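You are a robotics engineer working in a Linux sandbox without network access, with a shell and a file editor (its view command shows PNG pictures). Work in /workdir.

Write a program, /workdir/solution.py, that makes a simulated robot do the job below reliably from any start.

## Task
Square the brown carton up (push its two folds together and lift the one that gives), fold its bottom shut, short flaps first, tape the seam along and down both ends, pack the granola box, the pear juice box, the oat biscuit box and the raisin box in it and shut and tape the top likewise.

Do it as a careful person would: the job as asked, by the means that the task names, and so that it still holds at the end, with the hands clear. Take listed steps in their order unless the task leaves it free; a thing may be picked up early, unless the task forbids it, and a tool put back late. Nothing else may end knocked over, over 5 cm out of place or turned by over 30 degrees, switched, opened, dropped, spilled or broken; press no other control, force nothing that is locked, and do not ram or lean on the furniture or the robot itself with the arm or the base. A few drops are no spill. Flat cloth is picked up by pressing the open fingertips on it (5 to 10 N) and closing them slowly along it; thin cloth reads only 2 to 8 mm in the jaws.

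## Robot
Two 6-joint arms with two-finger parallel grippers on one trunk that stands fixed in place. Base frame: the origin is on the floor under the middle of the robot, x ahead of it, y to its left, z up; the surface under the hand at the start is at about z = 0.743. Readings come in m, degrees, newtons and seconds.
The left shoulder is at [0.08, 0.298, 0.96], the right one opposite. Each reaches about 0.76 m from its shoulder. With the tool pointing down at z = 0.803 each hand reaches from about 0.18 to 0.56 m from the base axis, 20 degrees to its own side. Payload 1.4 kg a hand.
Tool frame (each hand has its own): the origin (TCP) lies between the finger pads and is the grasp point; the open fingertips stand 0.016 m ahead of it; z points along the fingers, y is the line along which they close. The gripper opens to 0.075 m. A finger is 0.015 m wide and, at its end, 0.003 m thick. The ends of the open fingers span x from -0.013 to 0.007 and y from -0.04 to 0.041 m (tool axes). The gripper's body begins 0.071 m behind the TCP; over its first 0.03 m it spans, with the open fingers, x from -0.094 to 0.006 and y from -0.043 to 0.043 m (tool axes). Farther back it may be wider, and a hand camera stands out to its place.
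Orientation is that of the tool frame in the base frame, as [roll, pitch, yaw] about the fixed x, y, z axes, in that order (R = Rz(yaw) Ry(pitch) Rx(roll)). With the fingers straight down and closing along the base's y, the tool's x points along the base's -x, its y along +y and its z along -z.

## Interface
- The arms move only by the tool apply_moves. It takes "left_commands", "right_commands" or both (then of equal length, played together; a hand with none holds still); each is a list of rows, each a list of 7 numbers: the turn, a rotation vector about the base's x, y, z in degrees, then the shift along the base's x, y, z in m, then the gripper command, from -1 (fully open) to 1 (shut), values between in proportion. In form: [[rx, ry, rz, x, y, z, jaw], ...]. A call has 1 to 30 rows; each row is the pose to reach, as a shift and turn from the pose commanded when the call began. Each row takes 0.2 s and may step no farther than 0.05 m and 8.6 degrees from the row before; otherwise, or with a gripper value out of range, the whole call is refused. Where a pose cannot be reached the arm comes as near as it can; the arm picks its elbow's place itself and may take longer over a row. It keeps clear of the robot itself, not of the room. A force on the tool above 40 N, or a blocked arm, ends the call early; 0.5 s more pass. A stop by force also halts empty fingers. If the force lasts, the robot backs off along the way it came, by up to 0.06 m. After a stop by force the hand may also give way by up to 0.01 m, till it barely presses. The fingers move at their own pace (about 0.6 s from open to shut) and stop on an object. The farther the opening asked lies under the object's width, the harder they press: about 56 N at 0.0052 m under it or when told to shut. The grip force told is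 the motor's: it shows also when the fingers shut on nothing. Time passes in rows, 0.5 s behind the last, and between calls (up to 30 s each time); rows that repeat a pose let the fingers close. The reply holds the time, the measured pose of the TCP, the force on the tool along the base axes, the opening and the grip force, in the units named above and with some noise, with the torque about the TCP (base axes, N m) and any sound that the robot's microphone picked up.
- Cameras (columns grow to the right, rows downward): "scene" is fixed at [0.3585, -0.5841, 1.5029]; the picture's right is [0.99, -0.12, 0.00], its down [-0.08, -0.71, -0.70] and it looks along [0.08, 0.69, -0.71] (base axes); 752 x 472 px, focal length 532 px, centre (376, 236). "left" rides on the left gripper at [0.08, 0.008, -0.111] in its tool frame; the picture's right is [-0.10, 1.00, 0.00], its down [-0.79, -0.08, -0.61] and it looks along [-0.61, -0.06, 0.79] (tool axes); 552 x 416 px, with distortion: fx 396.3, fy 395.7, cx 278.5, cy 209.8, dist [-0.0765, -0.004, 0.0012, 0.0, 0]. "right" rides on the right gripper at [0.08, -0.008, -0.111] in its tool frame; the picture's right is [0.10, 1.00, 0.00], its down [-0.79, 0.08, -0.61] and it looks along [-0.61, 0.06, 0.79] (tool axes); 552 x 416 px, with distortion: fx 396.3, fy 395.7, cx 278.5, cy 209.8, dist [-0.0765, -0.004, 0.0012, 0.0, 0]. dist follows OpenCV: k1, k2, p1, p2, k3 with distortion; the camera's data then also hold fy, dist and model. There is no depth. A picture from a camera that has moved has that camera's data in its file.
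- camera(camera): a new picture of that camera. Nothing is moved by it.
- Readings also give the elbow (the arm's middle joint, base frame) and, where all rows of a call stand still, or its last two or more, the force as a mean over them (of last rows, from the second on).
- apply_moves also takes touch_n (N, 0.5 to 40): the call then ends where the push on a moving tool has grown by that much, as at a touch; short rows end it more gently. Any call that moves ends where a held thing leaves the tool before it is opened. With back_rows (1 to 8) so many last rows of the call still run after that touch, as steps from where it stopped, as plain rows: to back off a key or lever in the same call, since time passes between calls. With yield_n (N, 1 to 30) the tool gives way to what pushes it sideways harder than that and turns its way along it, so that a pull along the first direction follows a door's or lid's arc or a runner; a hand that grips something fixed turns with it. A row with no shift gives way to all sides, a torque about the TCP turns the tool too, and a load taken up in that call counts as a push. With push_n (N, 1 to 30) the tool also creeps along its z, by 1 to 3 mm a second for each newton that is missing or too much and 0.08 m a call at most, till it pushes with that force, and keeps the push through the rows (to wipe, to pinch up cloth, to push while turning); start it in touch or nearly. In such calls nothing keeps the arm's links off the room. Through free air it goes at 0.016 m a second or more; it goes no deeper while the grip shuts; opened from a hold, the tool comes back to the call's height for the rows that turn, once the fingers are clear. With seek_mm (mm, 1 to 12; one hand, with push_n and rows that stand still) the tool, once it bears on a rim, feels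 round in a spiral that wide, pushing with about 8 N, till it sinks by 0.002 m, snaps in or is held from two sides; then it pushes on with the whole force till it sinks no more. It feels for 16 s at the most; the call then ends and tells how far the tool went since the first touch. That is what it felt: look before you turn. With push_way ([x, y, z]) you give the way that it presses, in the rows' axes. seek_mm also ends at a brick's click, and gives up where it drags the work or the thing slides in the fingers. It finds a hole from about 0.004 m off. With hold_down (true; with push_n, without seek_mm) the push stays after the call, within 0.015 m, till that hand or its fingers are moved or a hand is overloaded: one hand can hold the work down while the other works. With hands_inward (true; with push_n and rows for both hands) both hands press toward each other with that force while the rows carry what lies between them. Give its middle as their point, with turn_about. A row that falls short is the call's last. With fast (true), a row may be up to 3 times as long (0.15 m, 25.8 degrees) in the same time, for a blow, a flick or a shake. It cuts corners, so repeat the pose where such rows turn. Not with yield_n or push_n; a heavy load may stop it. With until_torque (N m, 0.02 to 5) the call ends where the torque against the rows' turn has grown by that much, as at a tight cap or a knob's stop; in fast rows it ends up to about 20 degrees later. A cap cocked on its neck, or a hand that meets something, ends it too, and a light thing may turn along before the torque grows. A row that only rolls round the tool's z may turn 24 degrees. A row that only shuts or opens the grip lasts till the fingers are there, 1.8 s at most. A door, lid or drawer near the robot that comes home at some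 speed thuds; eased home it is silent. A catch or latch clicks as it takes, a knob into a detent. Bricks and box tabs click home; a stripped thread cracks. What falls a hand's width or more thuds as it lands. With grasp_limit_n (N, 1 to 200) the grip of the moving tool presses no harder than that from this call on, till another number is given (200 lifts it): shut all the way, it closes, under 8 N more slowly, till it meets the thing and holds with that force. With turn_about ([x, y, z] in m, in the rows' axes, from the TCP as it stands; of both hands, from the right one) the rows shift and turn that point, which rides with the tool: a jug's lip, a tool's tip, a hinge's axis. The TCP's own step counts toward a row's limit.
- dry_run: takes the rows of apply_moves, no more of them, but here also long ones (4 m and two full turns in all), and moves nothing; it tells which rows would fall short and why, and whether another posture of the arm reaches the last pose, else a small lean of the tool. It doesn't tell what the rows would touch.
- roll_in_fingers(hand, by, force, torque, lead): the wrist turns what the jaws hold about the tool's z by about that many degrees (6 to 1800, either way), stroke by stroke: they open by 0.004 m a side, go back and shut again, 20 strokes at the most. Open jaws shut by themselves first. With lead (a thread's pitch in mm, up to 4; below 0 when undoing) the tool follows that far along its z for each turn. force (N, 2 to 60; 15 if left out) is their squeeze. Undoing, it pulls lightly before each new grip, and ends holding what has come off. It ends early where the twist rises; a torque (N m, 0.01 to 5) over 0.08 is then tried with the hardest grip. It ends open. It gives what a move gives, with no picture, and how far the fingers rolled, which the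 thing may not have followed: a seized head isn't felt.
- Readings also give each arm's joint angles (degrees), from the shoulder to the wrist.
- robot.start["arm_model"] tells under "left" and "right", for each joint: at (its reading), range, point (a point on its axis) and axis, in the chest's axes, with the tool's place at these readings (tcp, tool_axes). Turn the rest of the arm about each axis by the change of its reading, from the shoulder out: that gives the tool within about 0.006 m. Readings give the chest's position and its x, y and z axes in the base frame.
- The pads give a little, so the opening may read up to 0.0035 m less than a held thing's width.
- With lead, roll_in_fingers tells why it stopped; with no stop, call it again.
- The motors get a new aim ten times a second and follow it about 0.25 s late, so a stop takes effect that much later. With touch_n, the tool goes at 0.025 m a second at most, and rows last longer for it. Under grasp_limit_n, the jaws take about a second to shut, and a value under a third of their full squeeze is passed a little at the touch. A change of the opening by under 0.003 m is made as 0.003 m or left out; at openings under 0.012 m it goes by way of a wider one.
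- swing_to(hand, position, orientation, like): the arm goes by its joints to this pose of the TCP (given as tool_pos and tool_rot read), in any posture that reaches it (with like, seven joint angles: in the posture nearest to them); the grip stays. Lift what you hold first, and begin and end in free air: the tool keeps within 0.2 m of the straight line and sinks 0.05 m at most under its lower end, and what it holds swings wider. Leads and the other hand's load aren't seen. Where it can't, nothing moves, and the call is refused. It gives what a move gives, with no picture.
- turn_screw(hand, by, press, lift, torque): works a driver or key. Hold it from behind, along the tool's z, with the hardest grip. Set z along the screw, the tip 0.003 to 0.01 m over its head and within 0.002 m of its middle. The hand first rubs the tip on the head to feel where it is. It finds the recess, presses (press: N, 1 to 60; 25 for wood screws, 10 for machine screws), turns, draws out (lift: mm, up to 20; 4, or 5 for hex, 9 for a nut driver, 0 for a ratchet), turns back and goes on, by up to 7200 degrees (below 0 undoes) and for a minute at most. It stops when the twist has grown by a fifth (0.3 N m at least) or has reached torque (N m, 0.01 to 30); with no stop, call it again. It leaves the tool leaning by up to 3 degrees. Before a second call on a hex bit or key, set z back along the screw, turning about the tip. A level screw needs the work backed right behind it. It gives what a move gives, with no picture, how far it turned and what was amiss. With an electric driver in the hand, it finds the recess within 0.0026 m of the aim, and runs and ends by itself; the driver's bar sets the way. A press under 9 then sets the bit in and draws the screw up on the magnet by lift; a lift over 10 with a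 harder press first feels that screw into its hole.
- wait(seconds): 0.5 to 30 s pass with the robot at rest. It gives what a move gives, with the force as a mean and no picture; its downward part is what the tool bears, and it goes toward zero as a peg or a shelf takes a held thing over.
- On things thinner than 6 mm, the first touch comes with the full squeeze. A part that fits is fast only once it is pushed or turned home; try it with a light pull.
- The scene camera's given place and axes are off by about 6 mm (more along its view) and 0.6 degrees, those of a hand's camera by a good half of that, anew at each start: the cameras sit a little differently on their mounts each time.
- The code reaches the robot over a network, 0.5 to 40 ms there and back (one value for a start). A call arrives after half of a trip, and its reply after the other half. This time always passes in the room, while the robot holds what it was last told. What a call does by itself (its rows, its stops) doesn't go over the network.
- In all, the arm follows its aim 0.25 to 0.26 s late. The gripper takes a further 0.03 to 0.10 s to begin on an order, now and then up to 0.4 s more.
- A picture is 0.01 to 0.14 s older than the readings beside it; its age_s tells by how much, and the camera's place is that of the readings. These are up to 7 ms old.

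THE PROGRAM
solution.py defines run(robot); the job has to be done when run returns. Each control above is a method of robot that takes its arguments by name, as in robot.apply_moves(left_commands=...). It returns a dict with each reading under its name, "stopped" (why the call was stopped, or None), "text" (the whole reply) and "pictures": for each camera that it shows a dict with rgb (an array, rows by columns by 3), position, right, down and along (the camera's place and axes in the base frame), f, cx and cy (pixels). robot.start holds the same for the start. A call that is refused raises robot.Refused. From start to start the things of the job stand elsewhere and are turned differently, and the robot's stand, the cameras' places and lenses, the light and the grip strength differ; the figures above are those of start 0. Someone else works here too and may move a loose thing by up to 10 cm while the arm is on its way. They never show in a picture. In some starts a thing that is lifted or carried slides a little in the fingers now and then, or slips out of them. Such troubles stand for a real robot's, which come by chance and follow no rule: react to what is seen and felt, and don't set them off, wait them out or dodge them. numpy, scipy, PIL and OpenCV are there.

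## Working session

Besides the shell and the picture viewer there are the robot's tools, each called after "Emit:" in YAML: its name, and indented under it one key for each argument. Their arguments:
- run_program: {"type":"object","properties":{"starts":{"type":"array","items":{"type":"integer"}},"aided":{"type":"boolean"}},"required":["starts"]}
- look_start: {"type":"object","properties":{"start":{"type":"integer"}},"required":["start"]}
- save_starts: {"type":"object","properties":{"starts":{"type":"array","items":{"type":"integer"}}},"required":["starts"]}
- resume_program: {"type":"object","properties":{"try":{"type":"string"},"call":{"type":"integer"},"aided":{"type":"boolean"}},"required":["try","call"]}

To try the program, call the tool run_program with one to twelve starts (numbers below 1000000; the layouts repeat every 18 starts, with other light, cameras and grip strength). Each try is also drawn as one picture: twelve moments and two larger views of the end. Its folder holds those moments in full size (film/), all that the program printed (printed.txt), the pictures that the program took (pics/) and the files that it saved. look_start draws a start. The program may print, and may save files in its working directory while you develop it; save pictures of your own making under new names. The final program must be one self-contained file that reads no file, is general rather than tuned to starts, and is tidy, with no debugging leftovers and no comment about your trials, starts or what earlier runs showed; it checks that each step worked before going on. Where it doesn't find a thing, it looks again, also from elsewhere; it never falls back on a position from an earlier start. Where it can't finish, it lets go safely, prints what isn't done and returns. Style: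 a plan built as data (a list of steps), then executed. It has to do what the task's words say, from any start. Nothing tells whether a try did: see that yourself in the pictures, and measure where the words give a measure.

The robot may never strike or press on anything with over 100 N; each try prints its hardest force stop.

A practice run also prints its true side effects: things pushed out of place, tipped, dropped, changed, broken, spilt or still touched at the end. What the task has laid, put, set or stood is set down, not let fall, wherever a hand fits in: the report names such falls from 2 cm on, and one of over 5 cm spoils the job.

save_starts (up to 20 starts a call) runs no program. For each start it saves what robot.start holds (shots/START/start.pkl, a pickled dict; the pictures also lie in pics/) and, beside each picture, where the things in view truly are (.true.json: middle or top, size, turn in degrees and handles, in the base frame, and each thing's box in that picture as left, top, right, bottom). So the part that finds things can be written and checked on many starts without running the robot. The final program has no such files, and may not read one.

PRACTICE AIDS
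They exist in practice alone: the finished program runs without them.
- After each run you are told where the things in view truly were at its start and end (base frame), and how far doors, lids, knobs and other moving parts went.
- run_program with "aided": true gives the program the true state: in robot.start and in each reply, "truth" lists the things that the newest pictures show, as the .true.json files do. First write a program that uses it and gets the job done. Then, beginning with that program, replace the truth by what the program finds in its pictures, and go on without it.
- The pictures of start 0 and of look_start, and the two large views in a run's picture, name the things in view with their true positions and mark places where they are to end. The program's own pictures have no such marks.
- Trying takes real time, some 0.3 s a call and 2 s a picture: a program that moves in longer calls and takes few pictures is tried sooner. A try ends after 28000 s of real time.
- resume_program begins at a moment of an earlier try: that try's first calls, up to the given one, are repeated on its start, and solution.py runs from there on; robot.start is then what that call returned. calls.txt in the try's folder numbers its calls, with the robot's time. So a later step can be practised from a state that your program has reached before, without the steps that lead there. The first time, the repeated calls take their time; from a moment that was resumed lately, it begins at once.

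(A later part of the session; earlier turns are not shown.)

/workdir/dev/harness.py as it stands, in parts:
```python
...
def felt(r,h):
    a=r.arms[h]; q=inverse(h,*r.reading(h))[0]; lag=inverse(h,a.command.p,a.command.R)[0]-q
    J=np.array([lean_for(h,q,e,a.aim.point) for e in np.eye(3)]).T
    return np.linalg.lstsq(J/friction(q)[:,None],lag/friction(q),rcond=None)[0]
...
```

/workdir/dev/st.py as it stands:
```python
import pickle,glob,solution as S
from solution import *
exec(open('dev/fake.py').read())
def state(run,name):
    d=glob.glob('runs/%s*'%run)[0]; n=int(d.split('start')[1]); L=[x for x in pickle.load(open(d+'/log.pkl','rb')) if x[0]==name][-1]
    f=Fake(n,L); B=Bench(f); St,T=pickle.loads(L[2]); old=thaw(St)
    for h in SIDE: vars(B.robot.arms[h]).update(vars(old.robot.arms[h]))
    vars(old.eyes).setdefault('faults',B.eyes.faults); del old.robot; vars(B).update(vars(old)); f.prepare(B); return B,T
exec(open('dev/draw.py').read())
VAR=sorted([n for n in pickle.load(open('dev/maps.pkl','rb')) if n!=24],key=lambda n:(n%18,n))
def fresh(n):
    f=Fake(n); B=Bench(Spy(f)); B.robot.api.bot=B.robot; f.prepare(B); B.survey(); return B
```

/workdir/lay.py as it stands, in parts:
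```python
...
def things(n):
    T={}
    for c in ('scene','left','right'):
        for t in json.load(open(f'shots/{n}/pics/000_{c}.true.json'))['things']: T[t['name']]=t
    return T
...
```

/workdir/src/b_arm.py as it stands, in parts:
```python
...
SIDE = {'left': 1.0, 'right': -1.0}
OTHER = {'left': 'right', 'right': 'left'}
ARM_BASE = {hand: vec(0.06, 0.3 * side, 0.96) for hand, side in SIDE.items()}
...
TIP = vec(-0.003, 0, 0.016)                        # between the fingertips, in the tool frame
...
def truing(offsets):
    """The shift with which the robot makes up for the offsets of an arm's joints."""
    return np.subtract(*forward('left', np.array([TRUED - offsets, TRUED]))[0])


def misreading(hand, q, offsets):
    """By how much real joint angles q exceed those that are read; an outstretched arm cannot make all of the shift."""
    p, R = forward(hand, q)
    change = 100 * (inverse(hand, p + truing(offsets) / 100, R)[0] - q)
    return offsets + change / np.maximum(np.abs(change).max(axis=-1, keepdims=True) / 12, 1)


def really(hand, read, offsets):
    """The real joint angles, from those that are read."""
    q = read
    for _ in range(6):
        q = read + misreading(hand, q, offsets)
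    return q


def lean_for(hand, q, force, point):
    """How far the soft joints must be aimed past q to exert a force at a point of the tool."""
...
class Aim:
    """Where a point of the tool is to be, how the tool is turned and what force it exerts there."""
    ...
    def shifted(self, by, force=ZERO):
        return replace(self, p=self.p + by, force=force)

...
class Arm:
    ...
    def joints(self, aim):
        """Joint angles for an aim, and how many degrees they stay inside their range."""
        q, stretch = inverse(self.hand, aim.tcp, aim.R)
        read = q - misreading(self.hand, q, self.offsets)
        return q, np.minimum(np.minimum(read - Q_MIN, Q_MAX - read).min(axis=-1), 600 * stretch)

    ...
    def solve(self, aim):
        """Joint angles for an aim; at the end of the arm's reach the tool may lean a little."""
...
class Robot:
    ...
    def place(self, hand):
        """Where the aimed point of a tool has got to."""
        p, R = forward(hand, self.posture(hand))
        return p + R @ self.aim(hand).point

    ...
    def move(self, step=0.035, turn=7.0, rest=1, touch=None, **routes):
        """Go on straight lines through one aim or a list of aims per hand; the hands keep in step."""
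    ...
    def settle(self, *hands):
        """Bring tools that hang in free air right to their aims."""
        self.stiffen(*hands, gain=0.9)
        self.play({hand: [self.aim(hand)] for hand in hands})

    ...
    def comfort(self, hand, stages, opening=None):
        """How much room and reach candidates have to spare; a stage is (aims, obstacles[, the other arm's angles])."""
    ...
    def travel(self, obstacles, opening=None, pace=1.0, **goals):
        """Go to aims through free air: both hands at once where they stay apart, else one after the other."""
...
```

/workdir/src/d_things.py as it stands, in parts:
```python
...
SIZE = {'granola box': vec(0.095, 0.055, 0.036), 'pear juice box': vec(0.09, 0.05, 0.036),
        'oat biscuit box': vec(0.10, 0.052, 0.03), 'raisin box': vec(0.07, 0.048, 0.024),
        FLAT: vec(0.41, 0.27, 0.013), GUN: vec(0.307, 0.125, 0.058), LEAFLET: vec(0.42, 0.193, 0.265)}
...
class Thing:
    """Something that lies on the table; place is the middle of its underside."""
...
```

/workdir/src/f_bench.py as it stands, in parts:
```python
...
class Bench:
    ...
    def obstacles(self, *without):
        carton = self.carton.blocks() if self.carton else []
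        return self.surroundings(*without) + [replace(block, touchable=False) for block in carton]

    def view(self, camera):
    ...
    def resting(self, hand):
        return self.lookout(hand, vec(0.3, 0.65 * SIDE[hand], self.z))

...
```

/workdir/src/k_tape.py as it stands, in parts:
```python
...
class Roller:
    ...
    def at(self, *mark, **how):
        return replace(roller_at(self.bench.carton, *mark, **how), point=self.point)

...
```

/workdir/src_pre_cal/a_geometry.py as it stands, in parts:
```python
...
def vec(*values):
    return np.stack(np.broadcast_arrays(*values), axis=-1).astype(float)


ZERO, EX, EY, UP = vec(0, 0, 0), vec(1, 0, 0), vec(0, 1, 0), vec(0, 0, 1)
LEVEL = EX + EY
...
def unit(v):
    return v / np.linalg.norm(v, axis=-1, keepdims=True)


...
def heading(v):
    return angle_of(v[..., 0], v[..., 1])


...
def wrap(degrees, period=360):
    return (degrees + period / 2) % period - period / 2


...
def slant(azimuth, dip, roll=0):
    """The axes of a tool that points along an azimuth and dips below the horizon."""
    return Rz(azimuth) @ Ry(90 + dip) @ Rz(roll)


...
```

```bash
cd /workdir && sed -n 110,175p src/h_square.py; awk '/mark stand/,/mark fail2/' runs/093_start3/out.txt | grep  "lag\|plan_sh" | head -12; cat dev/slip.py; python3 dev/slip.py 093 | head -70
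```

```text
    robot.settle(hand)
    robot.move(step=0.015, **{hand: pinch})
    robot.grip(**{hand: 0.0})
    if not 0.001 < robot.opening(hand) < 0.01:
        robot.grip(**{hand: 0.05})
        raise Failed('the flap is not between the fingers')


def on_far_flap(carton, hand, pitch, out=0.0):
    """A hand's aim for pinching the far long flap; its fingers are pitched as if the carton were."""
    side = SIDE[hand]
    return Aim(carton.at(WIDTH / 2, -0.06 * side, HEIGHT / 2 + FLAP - 0.022 + out),
               Rz(carton.yaw) @ Ry(pitch) @ Rx(30 * side) @ Rz(90 * side), point=ZERO)


def raising(hand, lying, standing):
    """A hand's aims for standing the carton up: before the pinch, along the arc, down, and after it."""
    start, end, z = on_far_flap(lying, hand, 103), on_far_flap(standing, hand, 169), lying.place[2]
    aims = [on_far_flap(lying, hand, 110, 0.05).shifted(0.008 * UP)]
    for k in np.linspace(0, 1, 9):
        p = (start.p + (end.p - 0.027 * standing.R[:, 0] - start.p) * k * k) * LEVEL
        aims.append(replace(start.toward(end, k), p=p + (z + (end.p[2] - z) * sin(70 * k) + (start.p[2] - z) * cos(70 * k)) * UP))
    return aims + [end.shifted(-0.007 * standing.R[:, 0]),
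                   on_far_flap(standing, hand, 160).shifted(standing.R @ vec(-0.027, 0.05 * SIDE[hand], 0.06))]


def plan_raising(bench, lying):
    """The room to spare, the hand that stands the carton up, and where: as near as may be to where it is folded."""
    nearest, best = replace(lying.moved(-0.03 * direction(lying.yaw)), tip=0.0), (-1.0, None, None)
    for share, (hand, x, y) in itertools.product((1, 0.5, 0), (('right', 0.41, -0.07), ('left', 0.38, 0.01))):
        standing = nearest.toward(replace(nearest, place=vec(x, y, bench.z), yaw=0.0), share, share)
        other = bench.robot.arms[OTHER[hand]].solve(bench.resting(OTHER[hand]))
        stages = [(aim, bench.surroundings(), other) for aim in raising(hand, lying, standing)[::2]]
        spare = min(bench.free_round(standing), bench.free_round(replace(lying.toward(standing, 0.4, 0.4), tip=lying.tip)) + 0.005,
                    bench.robot.comfort(hand, stages, 0.05)[0])
        best = max(best, (spare, hand, standing), key=lambda option: option[0])
        if spare > 0.016:
            break
    return best


def room_to_stand(bench, lying):
    return plan_raising(bench, lying)[0]


def stand_up(bench):
    """Lift the lying carton by its upper flap until it stands with that end up."""
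    robot = bench.robot
    if bench.carton.tip:
        bring_carton(bench, (bench.carton.place[0], -0.07, 0), room_to_stand)
        _, hand, standing = plan_raising(bench, bench.carton)
        before, pinch, *arc, down, after = raising(hand, bench.carton, standing)
        pinch_flap(bench, hand, before, pinch)
        robot.relax(hand)
        bench.carton = standing
        robot.move(turn=5, step=0.02, rest=0, **{hand: arc})
        robot.move(step=0.008, rest=2, **{hand: down})
        robot.grip(**{hand: 0.05})
        robot.move(**{hand: after})
        bench.look()
    if bench.carton.tip:
        raise Failed('the carton still lies on its side')
  > plan_shift (0.39 -0.10 6) -> (0.43 -0.10 -2)
      lag [3. 1. 0.] [ 0. -1.  0.]
  > plan_shift (0.44 -0.10 6) -> (0.43 -0.10 -4)
      lag [2. 1. 0.] [-1. -0.  0.]
  > plan_shift (0.45 -0.10 10) -> (0.43 -0.10 -6)
      lag [3. 1. 0.] [-1.  0.  0.]
  > plan_shift (0.45 -0.10 8) -> (0.43 -0.10 -6)
      lag [3. 1. 0.] [-2.  0. -0.]
  > plan_shift (0.45 -0.11 8) -> (0.43 -0.10 -6)
      lag [2. 1. 0.] [-0. -0. -0.]
exec(open('dev/st.py').read())
import re,sys,io,contextlib
with contextlib.redirect_stdout(io.StringIO()): B=fresh(0)
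B.things={}
SEE=r'see#\d+ t=(\d+) \[\s*(\S+)\s+(\S+?)\s*\] yaw (\S+) skew (\S+) n(\S+) f(\S+) l(\S+) r(\S+) sup.*err \[\s*(\S+)\s+(\S+)\s+\S+\s*\] (\S+) wall (\S+)'
for d in sorted(sum((glob.glob('runs/%s*'%k) for k in sys.argv[1:]),[])):
    L=open(d+'/out.txt').read().split('\n'); mk='start'; last=None; pend=None; k=0
    for l in L:
        if l.startswith('== mark') and l.split()[2] in NAMES: mk=l.split()[2]; k=0
        if m:=re.search(r'plan_shift.*-> \((\S+) (\S+) (\S+)\)',l): pend=[float(x) for x in m.groups()]
        if 'see#' in l:
            m=re.search(SEE,l)
            try: now=[float(x) for x in m.groups()]
            except: now=None
            if pend and last and now and mk not in('survey','square') and k<2:
                k+=1; based=NAMES.index(mk)>=5
                c=Carton(vec(*last[1:3],B.z),last[3],0.,last[4],based and mk!='tape').folded(near=last[5],far=last[6],left=last[7],right=last[8]); g=replace(c,place=vec(*pend[:2],B.z),yaw=pend[2])
                sp,st=two_tip_hold(B,[c.toward(g,s,s) for s in np.linspace(0,1,5)],90)
                tr=lambda v:replace(c,place=vec(v[1]-v[9]/1000,v[2]-v[10]/1000,B.z),yaw=v[3]-v[11]); a,b=tr(last),tr(now); o=[]
                for h,s in SIDE.items():
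                    sl=((b.at(0,s*.122,0)-g.at(0,s*.122,0))@g.R[:,0]-(a.at(0,s*.122,0)-c.at(0,s*.122,0))@c.R[:,0])*1000
                    o.append('%s slip %3.0f ny %5.2f>%5.2f xz %5.2f'%(h[0],sl,(st[0][h].force@st[0][h].R)[1],(st[-1][h].force@st[-1][h].R)[1],st[0][h].R[2,0]))
                print(d[5:].replace('start',''),mk,'yaw %.0f>%.0f got %.0f wall %.0f>%.0f'%(c.yaw,g.yaw,b.yaw,last[12],now[12]),'|',' | '.join(o),'' if sp>.005 else '(other bearing)')
            last=now; pend=None
093_19 shorts yaw 1>45 got 45 wall 89>89 | l slip   1 ny -0.64>-0.64 xz  0.00 | r slip   1 ny  0.75> 0.88 xz -0.51 
093_19 tape yaw 52>0 got 0 wall 90>90 | l slip  -1 ny -0.64>-0.64 xz -0.00 | r slip  -6 ny  0.92> 0.65 xz -0.72 
093_19 flip yaw -3>-40 got -39 wall 90>90 | l slip  -7 ny -0.62>-0.62 xz -0.73 | r slip  -3 ny  0.64> 0.64 xz  0.00 
093_19 pack4 yaw -39>-0 got -4 wall 90>90 | l slip  -6 ny -0.62>-0.45 xz -0.73 | r slip -23 ny  0.48> 0.56 xz  0.49 
093_19 shorts2 yaw -3>36 got 35 wall 90>90 | l slip   4 ny -0.67>-0.67 xz  0.29 | r slip  -1 ny  0.67> 0.78 xz -0.29 
093_21 shorts yaw 5>46 got 46 wall 90>90 | l slip   3 ny -0.64>-0.64 xz  0.00 | r slip  -1 ny  0.48> 0.86 xz -0.49 
093_21 tape yaw 47>0 got 0 wall 90>90 | l slip  -3 ny -0.64>-0.64 xz -0.00 | r slip  -7 ny  0.92> 0.67 xz -0.72 
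093_21 flip yaw -3>-40 got -39 wall 90>90 | l slip  -3 ny -0.62>-0.62 xz -0.73 | r slip   1 ny  0.64> 0.64 xz  0.00 
093_23 stand yaw 4>-4 got 17 wall 81>70 | l slip -29 ny -0.64>-0.65 xz  0.00 | r slip  54 ny  0.48> 0.44 xz -0.49 
093_23 stand yaw 20>-3 got 4 wall 84>79 | l slip  -0 ny -0.64>-0.64 xz -0.00 | r slip  30 ny  0.62> 0.44 xz -0.73 
093_23 shorts yaw 7>45 got 44 wall 89>89 | l slip   4 ny -0.64>-0.64 xz -0.00 | r slip  -1 ny  0.89> 0.89 xz -0.88 
093_23 tape yaw 48>0 got 0 wall 90>90 | l slip   3 ny -0.64>-0.64 xz -0.00 | r slip  -1 ny  0.92> 0.66 xz -0.72 
093_23 flip yaw 5>-40 got -39 wall 90>90 | l slip  -5 ny -0.48>-0.62 xz  0.49 | r slip  -1 ny  0.64> 0.64 xz -0.00 
093_29 shorts yaw 8>45 got 45 wall 89>89 | l slip   4 ny -0.64>-0.64 xz -0.00 | r slip   4 ny  0.89> 0.89 xz -0.88 
093_29 tape yaw 51>0 got 1 wall 90>90 | l slip  -3 ny -0.64>-0.64 xz  0.00 | r slip   2 ny  0.92> 0.65 xz -0.72 
093_29 flip yaw -0>-40 got -39 wall 90>90 | l slip   4 ny -0.62>-0.62 xz -0.73 | r slip   9 ny  0.64> 0.64 xz -0.00 
093_29 pack4 yaw -39>0 got -4 wall 90>90 | l slip -49 ny -0.62>-0.45 xz -0.73 | r slip -66 ny  0.64> 0.64 xz  0.00 
093_29 pack4 yaw -4>0 got -1 wall 90>90 | l slip -17 ny -0.64>-0.64 xz  0.00 | r slip -21 ny  0.64> 0.64 xz -0.00 
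093_29 shorts2 yaw 2>46 got 45 wall 90>90 | l slip   4 ny -0.64>-0.64 xz -0.00 | r slip  -1 ny  0.62> 0.83 xz -0.73 
093_3 stand yaw 6>-2 got 7 wall 86>81 | l slip  -6 ny -0.64>-0.65 xz  0.00 | r slip  32 ny  0.48> 0.44 xz -0.49 
093_3 stand yaw 6>-4 got 11 wall 81>78 | l slip  -8 ny -0.64>-0.65 xz  0.00 | r slip  51 ny  0.48> 0.43 xz -0.49 
093_3 shorts yaw 9>45 got 46 wall 88>88 | l slip   1 ny -0.64>-0.64 xz  0.00 | r slip   1 ny  0.89> 0.89 xz -0.88 
093_3 tape yaw 49>-10 got -8 wall 90>90 | l slip  -4 ny -0.42>-0.61 xz  0.00 | r slip   0 ny  0.92> 0.64 xz -0.72 
093_3 tape yaw -11>0 got 1 wall 90>90 | l slip  -0 ny -0.48>-0.43 xz -0.49 | r slip  -0 ny  0.64> 0.65 xz -0.00 
093_3 flip yaw -0>-40 got -39 wall 90>90 | l slip  -4 ny -0.48>-0.57 xz  0.49 | r slip  -4 ny  0.42> 0.52 xz -0.00 
093_3 pack4 yaw -38>0 got -6 wall 90>90 | l slip -62 ny -0.62>-0.44 xz -0.73 | r slip -87 ny  0.62> 0.44 xz  0.73 
093_3 pack4 yaw -6>-0 got 0 wall 90>90 | l slip  -3 ny -0.64>-0.64 xz -0.00 | r slip  -3 ny  0.64> 0.64 xz -0.00 
093_3 shorts2 yaw 3>46 got 44 wall 90>90 | l slip  -1 ny -0.64>-0.64 xz -0.00 | r slip -13 ny  0.62> 0.83 xz -0.73 
093_4 shorts yaw 8>45 got 45 wall 88>88 | l slip   0 ny -0.64>-0.64 xz -0.00 | r slip  -4 ny  0.89> 0.89 xz -0.88 
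093_4 tape yaw 48>0 got 0 wall 90>90 | l slip  -1 ny -0.64>-0.64 xz -0.00 | r slip  -1 ny  0.92> 0.66 xz -0.72 
093_4 flip yaw -4>-40 got -39 wall 90>90 | l slip  -3 ny -0.48>-0.65 xz -0.49 | r slip   2 ny  0.64> 0.64 xz -0.00 
093_4 pack4 yaw -38>0 got -3 wall 90>90 | l slip -54 ny -0.62>-0.44 xz -0.73 | r slip -67 ny  0.48> 0.55 xz  0.49 
093_4 pack4 yaw -3>0 got -2 wall 90>90 | l slip -37 ny -0.64>-0.64 xz  0.00 | r slip -45 ny  0.64> 0.64 xz  0.00 
093_4 shorts2 yaw 0>46 got 45 wall 90>90 | l slip   2 ny -0.64>-0.64 xz  0.00 | r slip  -6 ny  0.62> 0.84 xz -0.73 
```

```bash
cd /workdir && cat mk.py && cat dev/p.py; ls dev; grep -n "def slant" -A8 src/a_geometry.py; grep -n "^SIZE" -A4 src/d_things.py
```

```text
import sys,pickle,glob,json,zlib,os,numpy as np
# [UNTIL=mark] mk.py exp START | mk.py exp runNo[_startN] markName  -> solution.py (experiment) + offline reach check; prints the call to resume from
s=''.join(open(f).read() for f in sorted(glob.glob('src/[a-y]_*.py')))+open('dev/harness.py').read()+''.join(open('dev/%s.py'%e).read() for e in sys.argv[1].split(','))
L=None
if len(sys.argv)>3:
    d=glob.glob('runs/%s*'%sys.argv[2])[0]; n=int(d.split('start')[1])
    L=[x for x in pickle.load(open(d+'/log.pkl','rb')) if x[0]==sys.argv[3]][-1]
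    c=[l.split() for l in open(d+'/calls.txt') if l[0].isdigit()]
    print(d,[x[0] for x in c if abs(float(x[1])-L[1])<0.11 and x[3]!='camera'])
    s+='\nSTATE=%r\n'%((os.environ.get('AS',L[0]),zlib.compress(L[2])),)
else: n=int(sys.argv[2])
if os.environ.get('UNTIL'): s+='\nUNTIL=%r\n'%os.environ['UNTIL']
open('solution.py','w').write(s)
if os.environ.get('NOFAKE'): sys.exit()
import solution as S
exec(open('dev/fake.py').read())
S.run(Fake(n,L))
X.pkl
all.py
base0.py
cal.pkl
cal.py
cal1.py
cal2.py
cal3.py
calX.pkl
draw.py
dups.py
e1.py
e10.py
e11.py
e2.py
e3.py
e4.py
e5.py
e6.py
e7.py
e8.py
e9.py
f1.py
f2.py
f3.py
f4.py
f5.py
f6.py
fake.py
g1.py
g2.py
h1.py
h2.py
h3.py
h4.py
h5.py
h6.py
harness.py
maps.pkl
maps_old.pkl
ov.py
p.py
probe.py
q1.py
seam.py
slip.py
spots.py
st.py
sv.py
tc.py
tools.py
vt.py
x1.py
81:def slant(azimuth, dip, roll=0):
82-    """The axes of a tool that points along an azimuth and dips below the horizon."""
83-    return Rz(azimuth) @ Ry(90 + dip) @ Rz(roll)
84-
85-
86-def turned(R, v):
87-    return (R @ v[..., None])[..., 0]
88-
89-
9:SIZE = {'granola box': vec(0.095, 0.055, 0.036), 'pear juice box': vec(0.09, 0.05, 0.036),
10-        'oat biscuit box': vec(0.10, 0.052, 0.03), 'raisin box': vec(0.07, 0.048, 0.024),
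11-        FLAT: vec(0.41, 0.27, 0.013), GUN: vec(0.307, 0.125, 0.058), LEAFLET: vec(0.42, 0.193, 0.265)}
12-# Parts of the gun as it lies on its side: x runs from the handle to the head, y toward the roll.
13-HANDLE, HANDLE_SIZE = vec(-0.09, -0.0185, 0.029), vec(0.125, 0.022, 0.026)
```

```bash
cd /workdir && cat > dev/r1.py <<'EOF'

def main(B,done):
    r=B.robot; name='oat biscuit box'
    def true(hand):
        if r.api.fake: return B.things[name]
        B.view(hand); B.view('scene'); x=r.api.T[name]
        B.things[name]=Thing(name,vec(*x['centre'][:2],B.z),wrap(x['yaw'],180)); return B.things[name]
    home=vec(.67,.02,B.z)
    for hand in SIDE:
        r.travel(B.obstacles(),0.0,**{OTHER[hand]:B.resting(OTHER[hand])})
        for dip,roll in ((35,90),(35,-90),(45,90),(45,-90),(40,70),(40,-70),(40,105),(40,-105),(45,0)):
          for press in (3,8):
            box=true(hand); out=unit((box.place-ARM_BASE[hand])*LEVEL)
            shift=.05*EY*(1 if box.place[1]<home[1] else -1)+(home-box.place)*EX
            aim=Aim(box.at(SIZE[name]*UP),slant(heading(out),dip,roll))
            sp=r.comfort(hand,[(aim.shifted(by),B.obstacles(name)) for by in (.04*UP,ZERO,shift)],0.0)[0]
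            if sp<=0: print('   skip',hand,dip,roll,round(sp,4)); break
            try:
                r.travel(B.obstacles(),0.0,**{hand:aim.shifted(.04*UP)}); r.settle(hand)
                r.move(step=0.005,**{hand:[aim.shifted(0.004*UP),aim.shifted(-0.002*UP,-press*UP)]})
                f0=felt(r,hand); p0=r.place(hand)
                r.move(step=0.012,**{hand:aim.shifted(shift-0.002*UP,unit(shift)-press*UP)})
                f1=felt(r,hand); p1=r.place(hand)
                r.move(**{hand:aim.shifted(shift+0.04*UP)})
            except Failed as e: print('   ',str(e)[:60]); r.move(**{hand:r.aim(hand).shifted(.04*UP)}); continue
            new=true(hand)
            print('  ',hand,dip,roll,'press',press,'shift',(shift*1000).round()[:2],'tip',((p1-p0)*1000).round(),'box',((new.place-box.place)*1000).round()[:2],'%.0f'%(new.yaw-box.yaw),'z %.0f'%((p0-aim.p)[2]*1000),'F',f0.round(),f1.round())
EOF
V=3000 python3 mk.py r1 093_start21 survey | grep -v "box \["
```

```text
runs/093_start21 ['24']
.] 0 z -2 F [ 3. -1. -4.] [-3.  3.  1.]
   skip right 45 0 -0.0368
== mark end 396.6 cpu 2
```

Emit:
resume_program:
  try: "093_start21"
  call: 24
  aided: true

```text
start 21: the program ran to its end; ended at 414 s after 313 calls; force stops 3, the hardest at 93 N; side effects: none; picture: runs/094_start21/film.png
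truly, at the start (base frame, m): brown carton middle [0.484, -0.186, 0.749], turned -100.0 degrees; granola box middle [0.429, 0.091, 0.766], turned 172.0 degrees; brown carton inside top [0.44, -0.178, 0.836], turned -100.0 degrees; pear juice box middle [0.491, 0.217, 0.766], turned -103.0 degrees; oat biscuit box middle [0.663, 0.006, 0.763], turned 170.0 degrees; raisin box middle [0.556, 0.002, 0.76], turned -91.0 degrees; brown carton front bottom flap middle [0.391, -0.169, 0.749], turned to 0.0 degrees (shut 90.0, open 0.0); brown carton left bottom flap middle [0.401, -0.136, 0.756], turned to 0.0 degrees (shut 90.0, open 0.0); brown carton back bottom flap middle [0.362, -0.337, 0.759], turned to 0.0 degrees (shut 90.0, open 0.0); brown carton right bottom flap middle [0.36, -0.372, 0.752], turned to -0.0 degrees (shut 90.0, open 0.0); brown carton left wall middle [0.49, -0.151, 0.756], turned to 2.0 degrees (shut 90.0, open 0.0); brown carton back wall middle [0.455, -0.353, 0.759], turned to 178.0 degrees (shut 90.0, open 0.0); brown carton right wall middle [0.449, -0.388, 0.752], turned to 2.0 degrees (shut 90.0, open 0.0); brown carton left top flap middle [0.578, -0.166, 0.756], turned to 0.0 degrees (shut 90.0, open 0.0); brown carton front top flap middle [0.576, -0.202, 0.749], turned to 0.0 degrees (shut 90.0, open 0.0); brown carton back top flap middle [0.547, -0.369, 0.759], turned to 0.0 degrees (shut 90.0, open 0.0)
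truly, at the end (base frame, m): granola box middle [0.429, 0.091, 0.766], turned 172.0 degrees; brown carton inside top [0.44, -0.178, 0.836], turned -100.0 degrees; pear juice box middle [0.491, 0.217, 0.766], turned -103.0 degrees; oat biscuit box middle [0.664, -0.001, 0.763], turned 169.0 degrees; raisin box middle [0.556, 0.002, 0.76], turned -91.0 degrees; brown carton left top flap middle [0.578, -0.166, 0.756], turned to 0.0 degrees (shut 90.0, open 0.0); brown carton front top flap middle [0.576, -0.202, 0.749], turned to 0.0 degrees (shut 90.0, open 0.0); brown carton left wall middle [0.49, -0.151, 0.756], turned to 2.0 degrees (shut 90.0, open 0.0); brown carton left bottom flap middle [0.401, -0.136, 0.756], turned to 0.0 degrees (shut 90.0, open 0.0); brown carton front bottom flap middle [0.391, -0.169, 0.749], turned to 0.0 degrees (shut 90.0, open 0.0); leaflet middle [0.842, -0.334, 0.88], turned -100.0 degrees; brown carton back top flap middle [0.547, -0.369, 0.759], turned to 0.0 degrees (shut 90.0, open 0.0); brown carton back wall middle [0.455, -0.353, 0.759], turned to 178.0 degrees (shut 90.0, open 0.0); brown carton right top flap middle [0.537, -0.403, 0.752], turned to -0.0 degrees (shut 90.0, open 0.0); brown carton right wall middle [0.449, -0.388, 0.752], turned to 2.0 degrees (shut 90.0, open 0.0); brown carton back bottom flap middle [0.362, -0.337, 0.759], turned to 0.0 degrees (shut 90.0, open 0.0)
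truly, parts that move: brown carton front bottom flap turns from 90 (shut) to 0 (open) degrees: 0 at the start, 0 to 0 on the way, 0 at the end; brown carton left bottom flap turns from 90 (shut) to 0 (open) degrees: 0 at the start, 0 to 0 on the way, 0 at the end; brown carton back bottom flap turns from 90 (shut) to 0 (open) degrees: 0 at the start, 0 to 0 on the way, 0 at the end; brown carton right bottom flap turns from 90 (shut) to 0 (open) degrees: -0 at the start, -0 to -0 on the way, -0 at the end; brown carton left wall turns from 90 (shut) to 0 (open) degrees: 2 at the start, 2 to 2 on the way, 2 at the end; brown carton back wall turns from 90 (shut) to 0 (open) degrees: 178 at the start, 178 to 178 on the way, 178 at the end; brown carton right wall turns from 90 (shut) to 0 (open) degrees: 2 at the start, 2 to 2 on the way, 2 at the end; brown carton left top flap turns from 90 (shut) to 0 (open) degrees: 0 at the start, 0 to 0 on the way, 0 at the end
```

```bash
cd /workdir && cut -c1-170 runs/094*/out.txt
```

```text
   left 35 90 press 3 shift [ 7. 50.] tip [ 8. 51.  2.] box [ 5. 49.] 1 z 2 F [ 4. -1. -4.] [ 5. -0. -5.]
   left 35 90 press 8 shift [  2. -50.] tip [  9. -37.   0.] box [  4. -35.] 1 z -5 F [ 2. -0. -9.] [-2. -2. -8.]
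   left 35 -90 press 3 shift [ -2. -50.] tip [  3. -47.   1.] box [ -2. -46.] 0 z 0 F [ 4. -3. -6.] [ 9. -7. -9.]
   left 35 -90 press 8 shift [ 0. 50.] tip [-3. 44.  1.] box [-9. 50.] 0 z -3 F [  5.  -3. -10.] [-5.  6. -4.]
   left 45 90 press 3 shift [  9. -50.] tip [ 14. -52.   3.] box [ 11. -53.] 2 z 1 F [-1.  0. -1.] [-1. -1. -2.]
   !! 89.9 apply_moves ['stopped in row 6 (left hand): the force on the tool passed its limit at 40 N (the readings are from after the stop); the commanded pose is now th
    the arms have stopped: stopped in row 6 (left hand): the for
   left 45 -90 press 3 shift [-6. 50.] tip [-28.  68. -44.] box [ 0. -6.] 6 z 22 F [ 3. -2. -7.] [-2.  2.  2.]
   left 45 -90 press 8 shift [-6. 50.] tip [-9. 40.  2.] box [-11.  42.] 0 z 16 F [  2.   0. -10.] [-3.  5. -5.]
   left 40 70 press 3 shift [  5. -50.] tip [ 11. -42.   2.] box [  9. -41.] -3 z 22 F [ 5. -1. -8.] [-3. -1. -4.]
   !! 134.4 apply_moves ['stopped in row 6 (left hand): the force on the tool passed its limit at 93 N (the readings are from after the stop); the commanded pose is now t
    the arms have stopped: stopped in row 6 (left hand): the for
   left 40 -70 press 3 shift [-4. 50.] tip [-2. 52.  2.] box [-8. 37.] 5 z 4 F [ 3. -3. -6.] [-2.  3. -1.]
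   left 40 -70 press 8 shift [  4. -50.] tip [ 13. -38.   2.] box [ 11. -38.] 1 z -2 F [  6.  -3. -12.] [ 12.  -9. -18.]
   left 40 105 press 3 shift [-7. 50.] tip [-17.  64. -17.] box [0. 0.] 0 z 2 F [ 2. -0. -4.] [ 1.  0. -2.]
   left 40 105 press 8 shift [-7. 50.] tip [-9. 44.  2.] box [-3. 26.] 2 z -3 F [ 4. -0. -9.] [  5.   0. -10.]
   left 40 -105 press 3 shift [ -4. -50.] tip [ -4. -52.   1.] box [ -2. -18.] -1 z 2 F [ 1. -0. -3.] [ 9. -6. -9.]
   left 40 -105 press 8 shift [-2. 50.] tip [-24.  66. -26.] box [-9. 39.] 0 z -2 F [ 3. -2. -9.] [ 2. -0. -5.]
   left 45 0 press 3 shift [  7. -50.] tip [-24. -45. -47.] box [-1.  6.] -5 z 28 F [  5.  -2. -10.] [-0.  0. -1.]
   !! 219.5 apply_moves ['stopped in row 4 (left hand): the force on the tool passed its limit at 42 N (the readings are from after the stop); the commanded pose is now t
    the arms have stopped: stopped in row 4 (left hand): the for
   right 35 90 press 3 shift [ 18. -50.] tip [ 18. -48.   1.] box [ 15. -45.] -2 z 25 F [ 1. -0. -5.] [-2. -4. -2.]
   right 35 90 press 8 shift [  3. -50.] tip [ -4. -38.   1.] box [ -7. -49.] 0 z 21 F [  2.   1. -10.] [-4. -6. -5.]
   right 35 -90 press 3 shift [10. 50.] tip [ -4.  51. -26.] box [-5. 11.] 6 z 24 F [ 2.  0. -5.] [-0.  0. -4.]
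   right 35 -90 press 8 shift [ 15. -50.] tip [  9. -41.   1.] box [  6. -48.] -1 z 0 F [  4.   1. -10.] [  7.   0. -12.]
   right 45 90 press 3 shift [ 9. 50.] tip [11. 54.  1.] box [-2. 27.] -13 z 2 F [-0. -0. -2.] [ 2.  2. -6.]
   right 45 90 press 8 shift [11. 50.] tip [21. 41.  1.] box [13. 42.] -1 z -0 F [  1.   1. -10.] [  2.   4. -12.]
   right 45 -90 press 3 shift [ -2. -50.] tip [  0. -48.   1.] box [  3. -21.] 2 z 3 F [ 0.  0. -3.] [ 3.  0. -6.]
   right 45 -90 press 8 shift [ -5. -50.] tip [-23. -63. -27.] box [-11. -39.] -3 z -0 F [  3.   0. -10.] [ 0. -1. -4.]
   right 40 70 press 3 shift [ 6. 50.] tip [ -3.  44. -27.] box [-6. 14.] 6 z 26 F [ 2.  1. -7.] [ 2.  2. -6.]
   right 40 70 press 8 shift [12. 50.] tip [21. 41.  1.] box [20. 39.] -2 z 2 F [ 0.  0. -8.] [  3.   4. -13.]
   right 40 -70 press 3 shift [ -8. -50.] tip [-16. -59. -12.] box [-12. -41.] -3 z 5 F [ 1.  0. -4.] [ 0. -0. -2.]
   right 40 -70 press 8 shift [ 4. 50.] tip [ -6.  50. -28.] box [-18.   4.] 11 z 22 F [  5.   1. -13.] [ 0.  1. -9.]
   right 40 105 press 3 shift [22. 50.] tip [22. 51. -1.] box [ 6. 19.] 2 z 4 F [ 1.  1. -4.] [ 1.  1. -5.]
   right 40 105 press 8 shift [16. 50.] tip [25. 40. -0.] box [21. 39.] -2 z 1 F [ 0.  1. -8.] [  3.   4. -12.]
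   right 40 -105 press 3 shift [ -5. -50.] tip [-14. -64. -19.] box [ -2. -15.] 2 z 4 F [ 1.  0. -3.] [ 2.  1. -3.]
   right 40 -105 press 8 shift [ -3. -50.] tip [ -8. -39.   1.] box [ -9. -43.] 1 z 1 F [ 2.  0. -9.] [  5.  -0. -11.]
   skip right 45 0 -0.0368
== mark end 414.0 cpu 5
```

```bash
cd /workdir && cat > /tmp/t.py <<'EOF'
exec(open('dev/st.py').read())
B,T=state('093_start21','survey'); r=B.robot; name='oat biscuit box'
for hand in SIDE:
    a=r.arms[hand]; print(hand,a.offsets,truing(a.offsets))
    for dip,roll,y in ((35,90,.0),(35,90,.055),(45,90,.02),(45,90,-.03),(45,-90,-.03),(40,70,.0),(40,70,-.035),(45,0,.03),(35,-90,.05)):
        p=vec(.67,y,B.z+.03); aim=Aim(p,slant(heading(p-ARM_BASE[hand]),dip,roll)); q,sl=a.joints(aim)
        try: q=a.solve(aim)
        except Failed: print('   unreachable',dip,roll,y); continue
        rd=q-misreading(hand,q,a.offsets)
        print('  ',dip,roll,y,'sl %.0f'%sl,'q',q.round(),'read',rd.round(),'back',really(hand,rd,a.offsets).round(),'lean',lean_for(hand,q,-8*UP,TIP).round(1))
EOF
python3 /tmp/t.py; sed -n 95,112p runs/094*/calls.txt | cut -c1-200
```

```text
left [ 0.105  0.425  0.362  5.914  0.975 -1.569] [ 0.029  0.003 -0.   ]
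   35 90 0.0 sl 30 q [-31.  67.  71. -13.  -4.  87.] read [-33.  61.  82. -25.  -6.  88.] back [-31.  67.  71. -13.  -4.  87.] lean [ 0.   3.8  2.4  9.5  1.4 -1.5]
   35 90 0.055 sl 30 q [-26.  62.  81. -18.  -4.  87.] read [-28.  57.  90. -29.  -6.  88.] back [-26.  62.  81. -18.  -4.  87.] lean [ 0.   3.6  2.3  9.5  1.4 -1.5]
   45 90 0.02 sl 27 q [-29.  67.  62.   6.  -3.  87.] read [-31.  61.  74.  -6.  -5.  87.] back [-29.  67.  62.   6.  -3.  87.] lean [ 0.   3.7  2.3  8.2  1.6 -1.3]
   45 90 -0.03 sl 14 q [-33.  74.  48.  13.  -3.  87.] read [-34.  68.  59.   1.  -5.  88.] back [-33.  74.  48.  13.  -3.  87.] lean [ 0.   3.8  2.4  8.2  1.6 -1.3]
   45 -90 -0.03 sl 14 q [-24.  74.  48.  13.   3. -87.] read [-25.  68.  59.   1.   1. -86.] back [-24.  74.  48.  13.   3. -87.] lean [ 0.   3.8  2.4  8.2 -1.6  1.3]
   40 70 0.0 sl 25 q [-30.  68.  61.   1.  -3.  67.] read [-32.  62.  72. -11.  -5.  68.] back [-30.  68.  61.   1.  -3.  67.] lean [ 0.   3.8  2.4  8.5  1.4 -1.4]
   40 70 -0.035 sl 16 q [-33.  73.  51.   6.  -3.  67.] read [-34.  67.  62.  -6.  -5.  68.] back [-33.  73.  51.   6.  -3.  67.] lean [ 0.   3.9  2.4  8.5  1.4 -1.4]
   45 0 0.03 sl 13 q [-24.  71.  47.  17.   0.   0.] read [-25.  65.  58.   5.  -2.   1.] back [-24.  71.  47.  17.  -0.  -0.] lean [ 0.   3.7  2.3  7.   0.  -0. ]
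   35 -90 0.05 sl 31 q [-18.  63.  80. -18.   4. -87.] read [-19.  57.  91. -30.   2. -87.] back [-18.  63.  80. -18.   4. -87.] lean [ 0.   3.7  2.3  9.5 -1.4  1.5]
right [-0.1    0.056  0.181 -1.83   0.46   3.268] [-0.006 -0.001  0.002]
   35 90 0.0 sl 34 q [ 22.  67.  71. -13.  -4.  87.] read [ 22.  68.  68. -10.  -4.  84.] back [ 22.  67.  71. -13.  -4.  87.] lean [ 0.   3.8  2.4  9.5  1.4 -1.5]
   35 90 0.055 sl 23 q [26. 73. 58. -6. -3. 88.] read [26. 75. 54. -2. -4. 84.] back [26. 73. 58. -6. -3. 88.] lean [ 0.   3.9  2.5  9.5  1.4 -1.5]
   45 90 0.02 sl 16 q [23. 72. 51. 12. -3. 87.] read [23. 74. 47. 15. -4. 84.] back [23. 72. 51. 12. -3. 87.] lean [ 0.   3.8  2.4  8.2  1.6 -1.3]
   45 90 -0.03 sl 29 q [20. 66. 64.  5. -3. 87.] read [19. 68. 61.  8. -4. 84.] back [20. 66. 64.  5. -3. 87.] lean [ 0.   3.7  2.3  8.2  1.6 -1.3]
   45 -90 -0.03 sl 28 q [ 28.  66.  64.   5.   3. -87.] read [ 28.  68.  61.   8.   2. -90.] back [ 28.  66.  64.   5.   3. -87.] lean [ 0.   3.7  2.3  8.2 -1.6  1.3]
   40 70 0.0 sl 25 q [22. 68. 61.  1. -3. 67.] read [22. 70. 57.  4. -4. 64.] back [22. 68. 61.  1. -3. 67.] lean [ 0.   3.8  2.4  8.5  1.4 -1.4]
   40 70 -0.035 sl 34 q [19. 65. 68. -3. -3. 67.] read [19. 66. 65.  0. -4. 64.] back [19. 65. 68. -3. -3. 67.] lean [ 0.   3.7  2.3  8.4  1.4 -1.4]
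   45 0 0.03 sl -18 q [28. 79. 32. 20. -0. -0.] read [28. 83. 24. 26. -1. -3.] back [28. 79. 32. 21.  0.  0.] lean [0.  3.9 2.4 7.5 0.  0. ]
   35 -90 0.05 sl 24 q [ 34.  72.  59.  -7.   3. -88.] read [ 34.  74.  56.  -3.   3. -91.] back [ 34.  72.  59.  -7.   3. -88.] lean [ 0.   3.9  2.5  9.5 -1.4  1.5]
95 114.5 s apply_moves
96 114.5 s camera
97 114.6 s camera
98 114.6 s camera
99 114.7 s camera
100 120.5 s apply_moves
101 121.5 s apply_moves
102 124.2 s apply_moves
103 126.0 s apply_moves
104 127.4 s apply_moves
105 127.4 s camera
106 127.5 s camera
107 127.5 s camera
108 127.6 s camera
109 128.5 s apply_moves
110 129.5 s apply_moves
111 132.7 s apply_moves
112 134.4 s apply_moves
```

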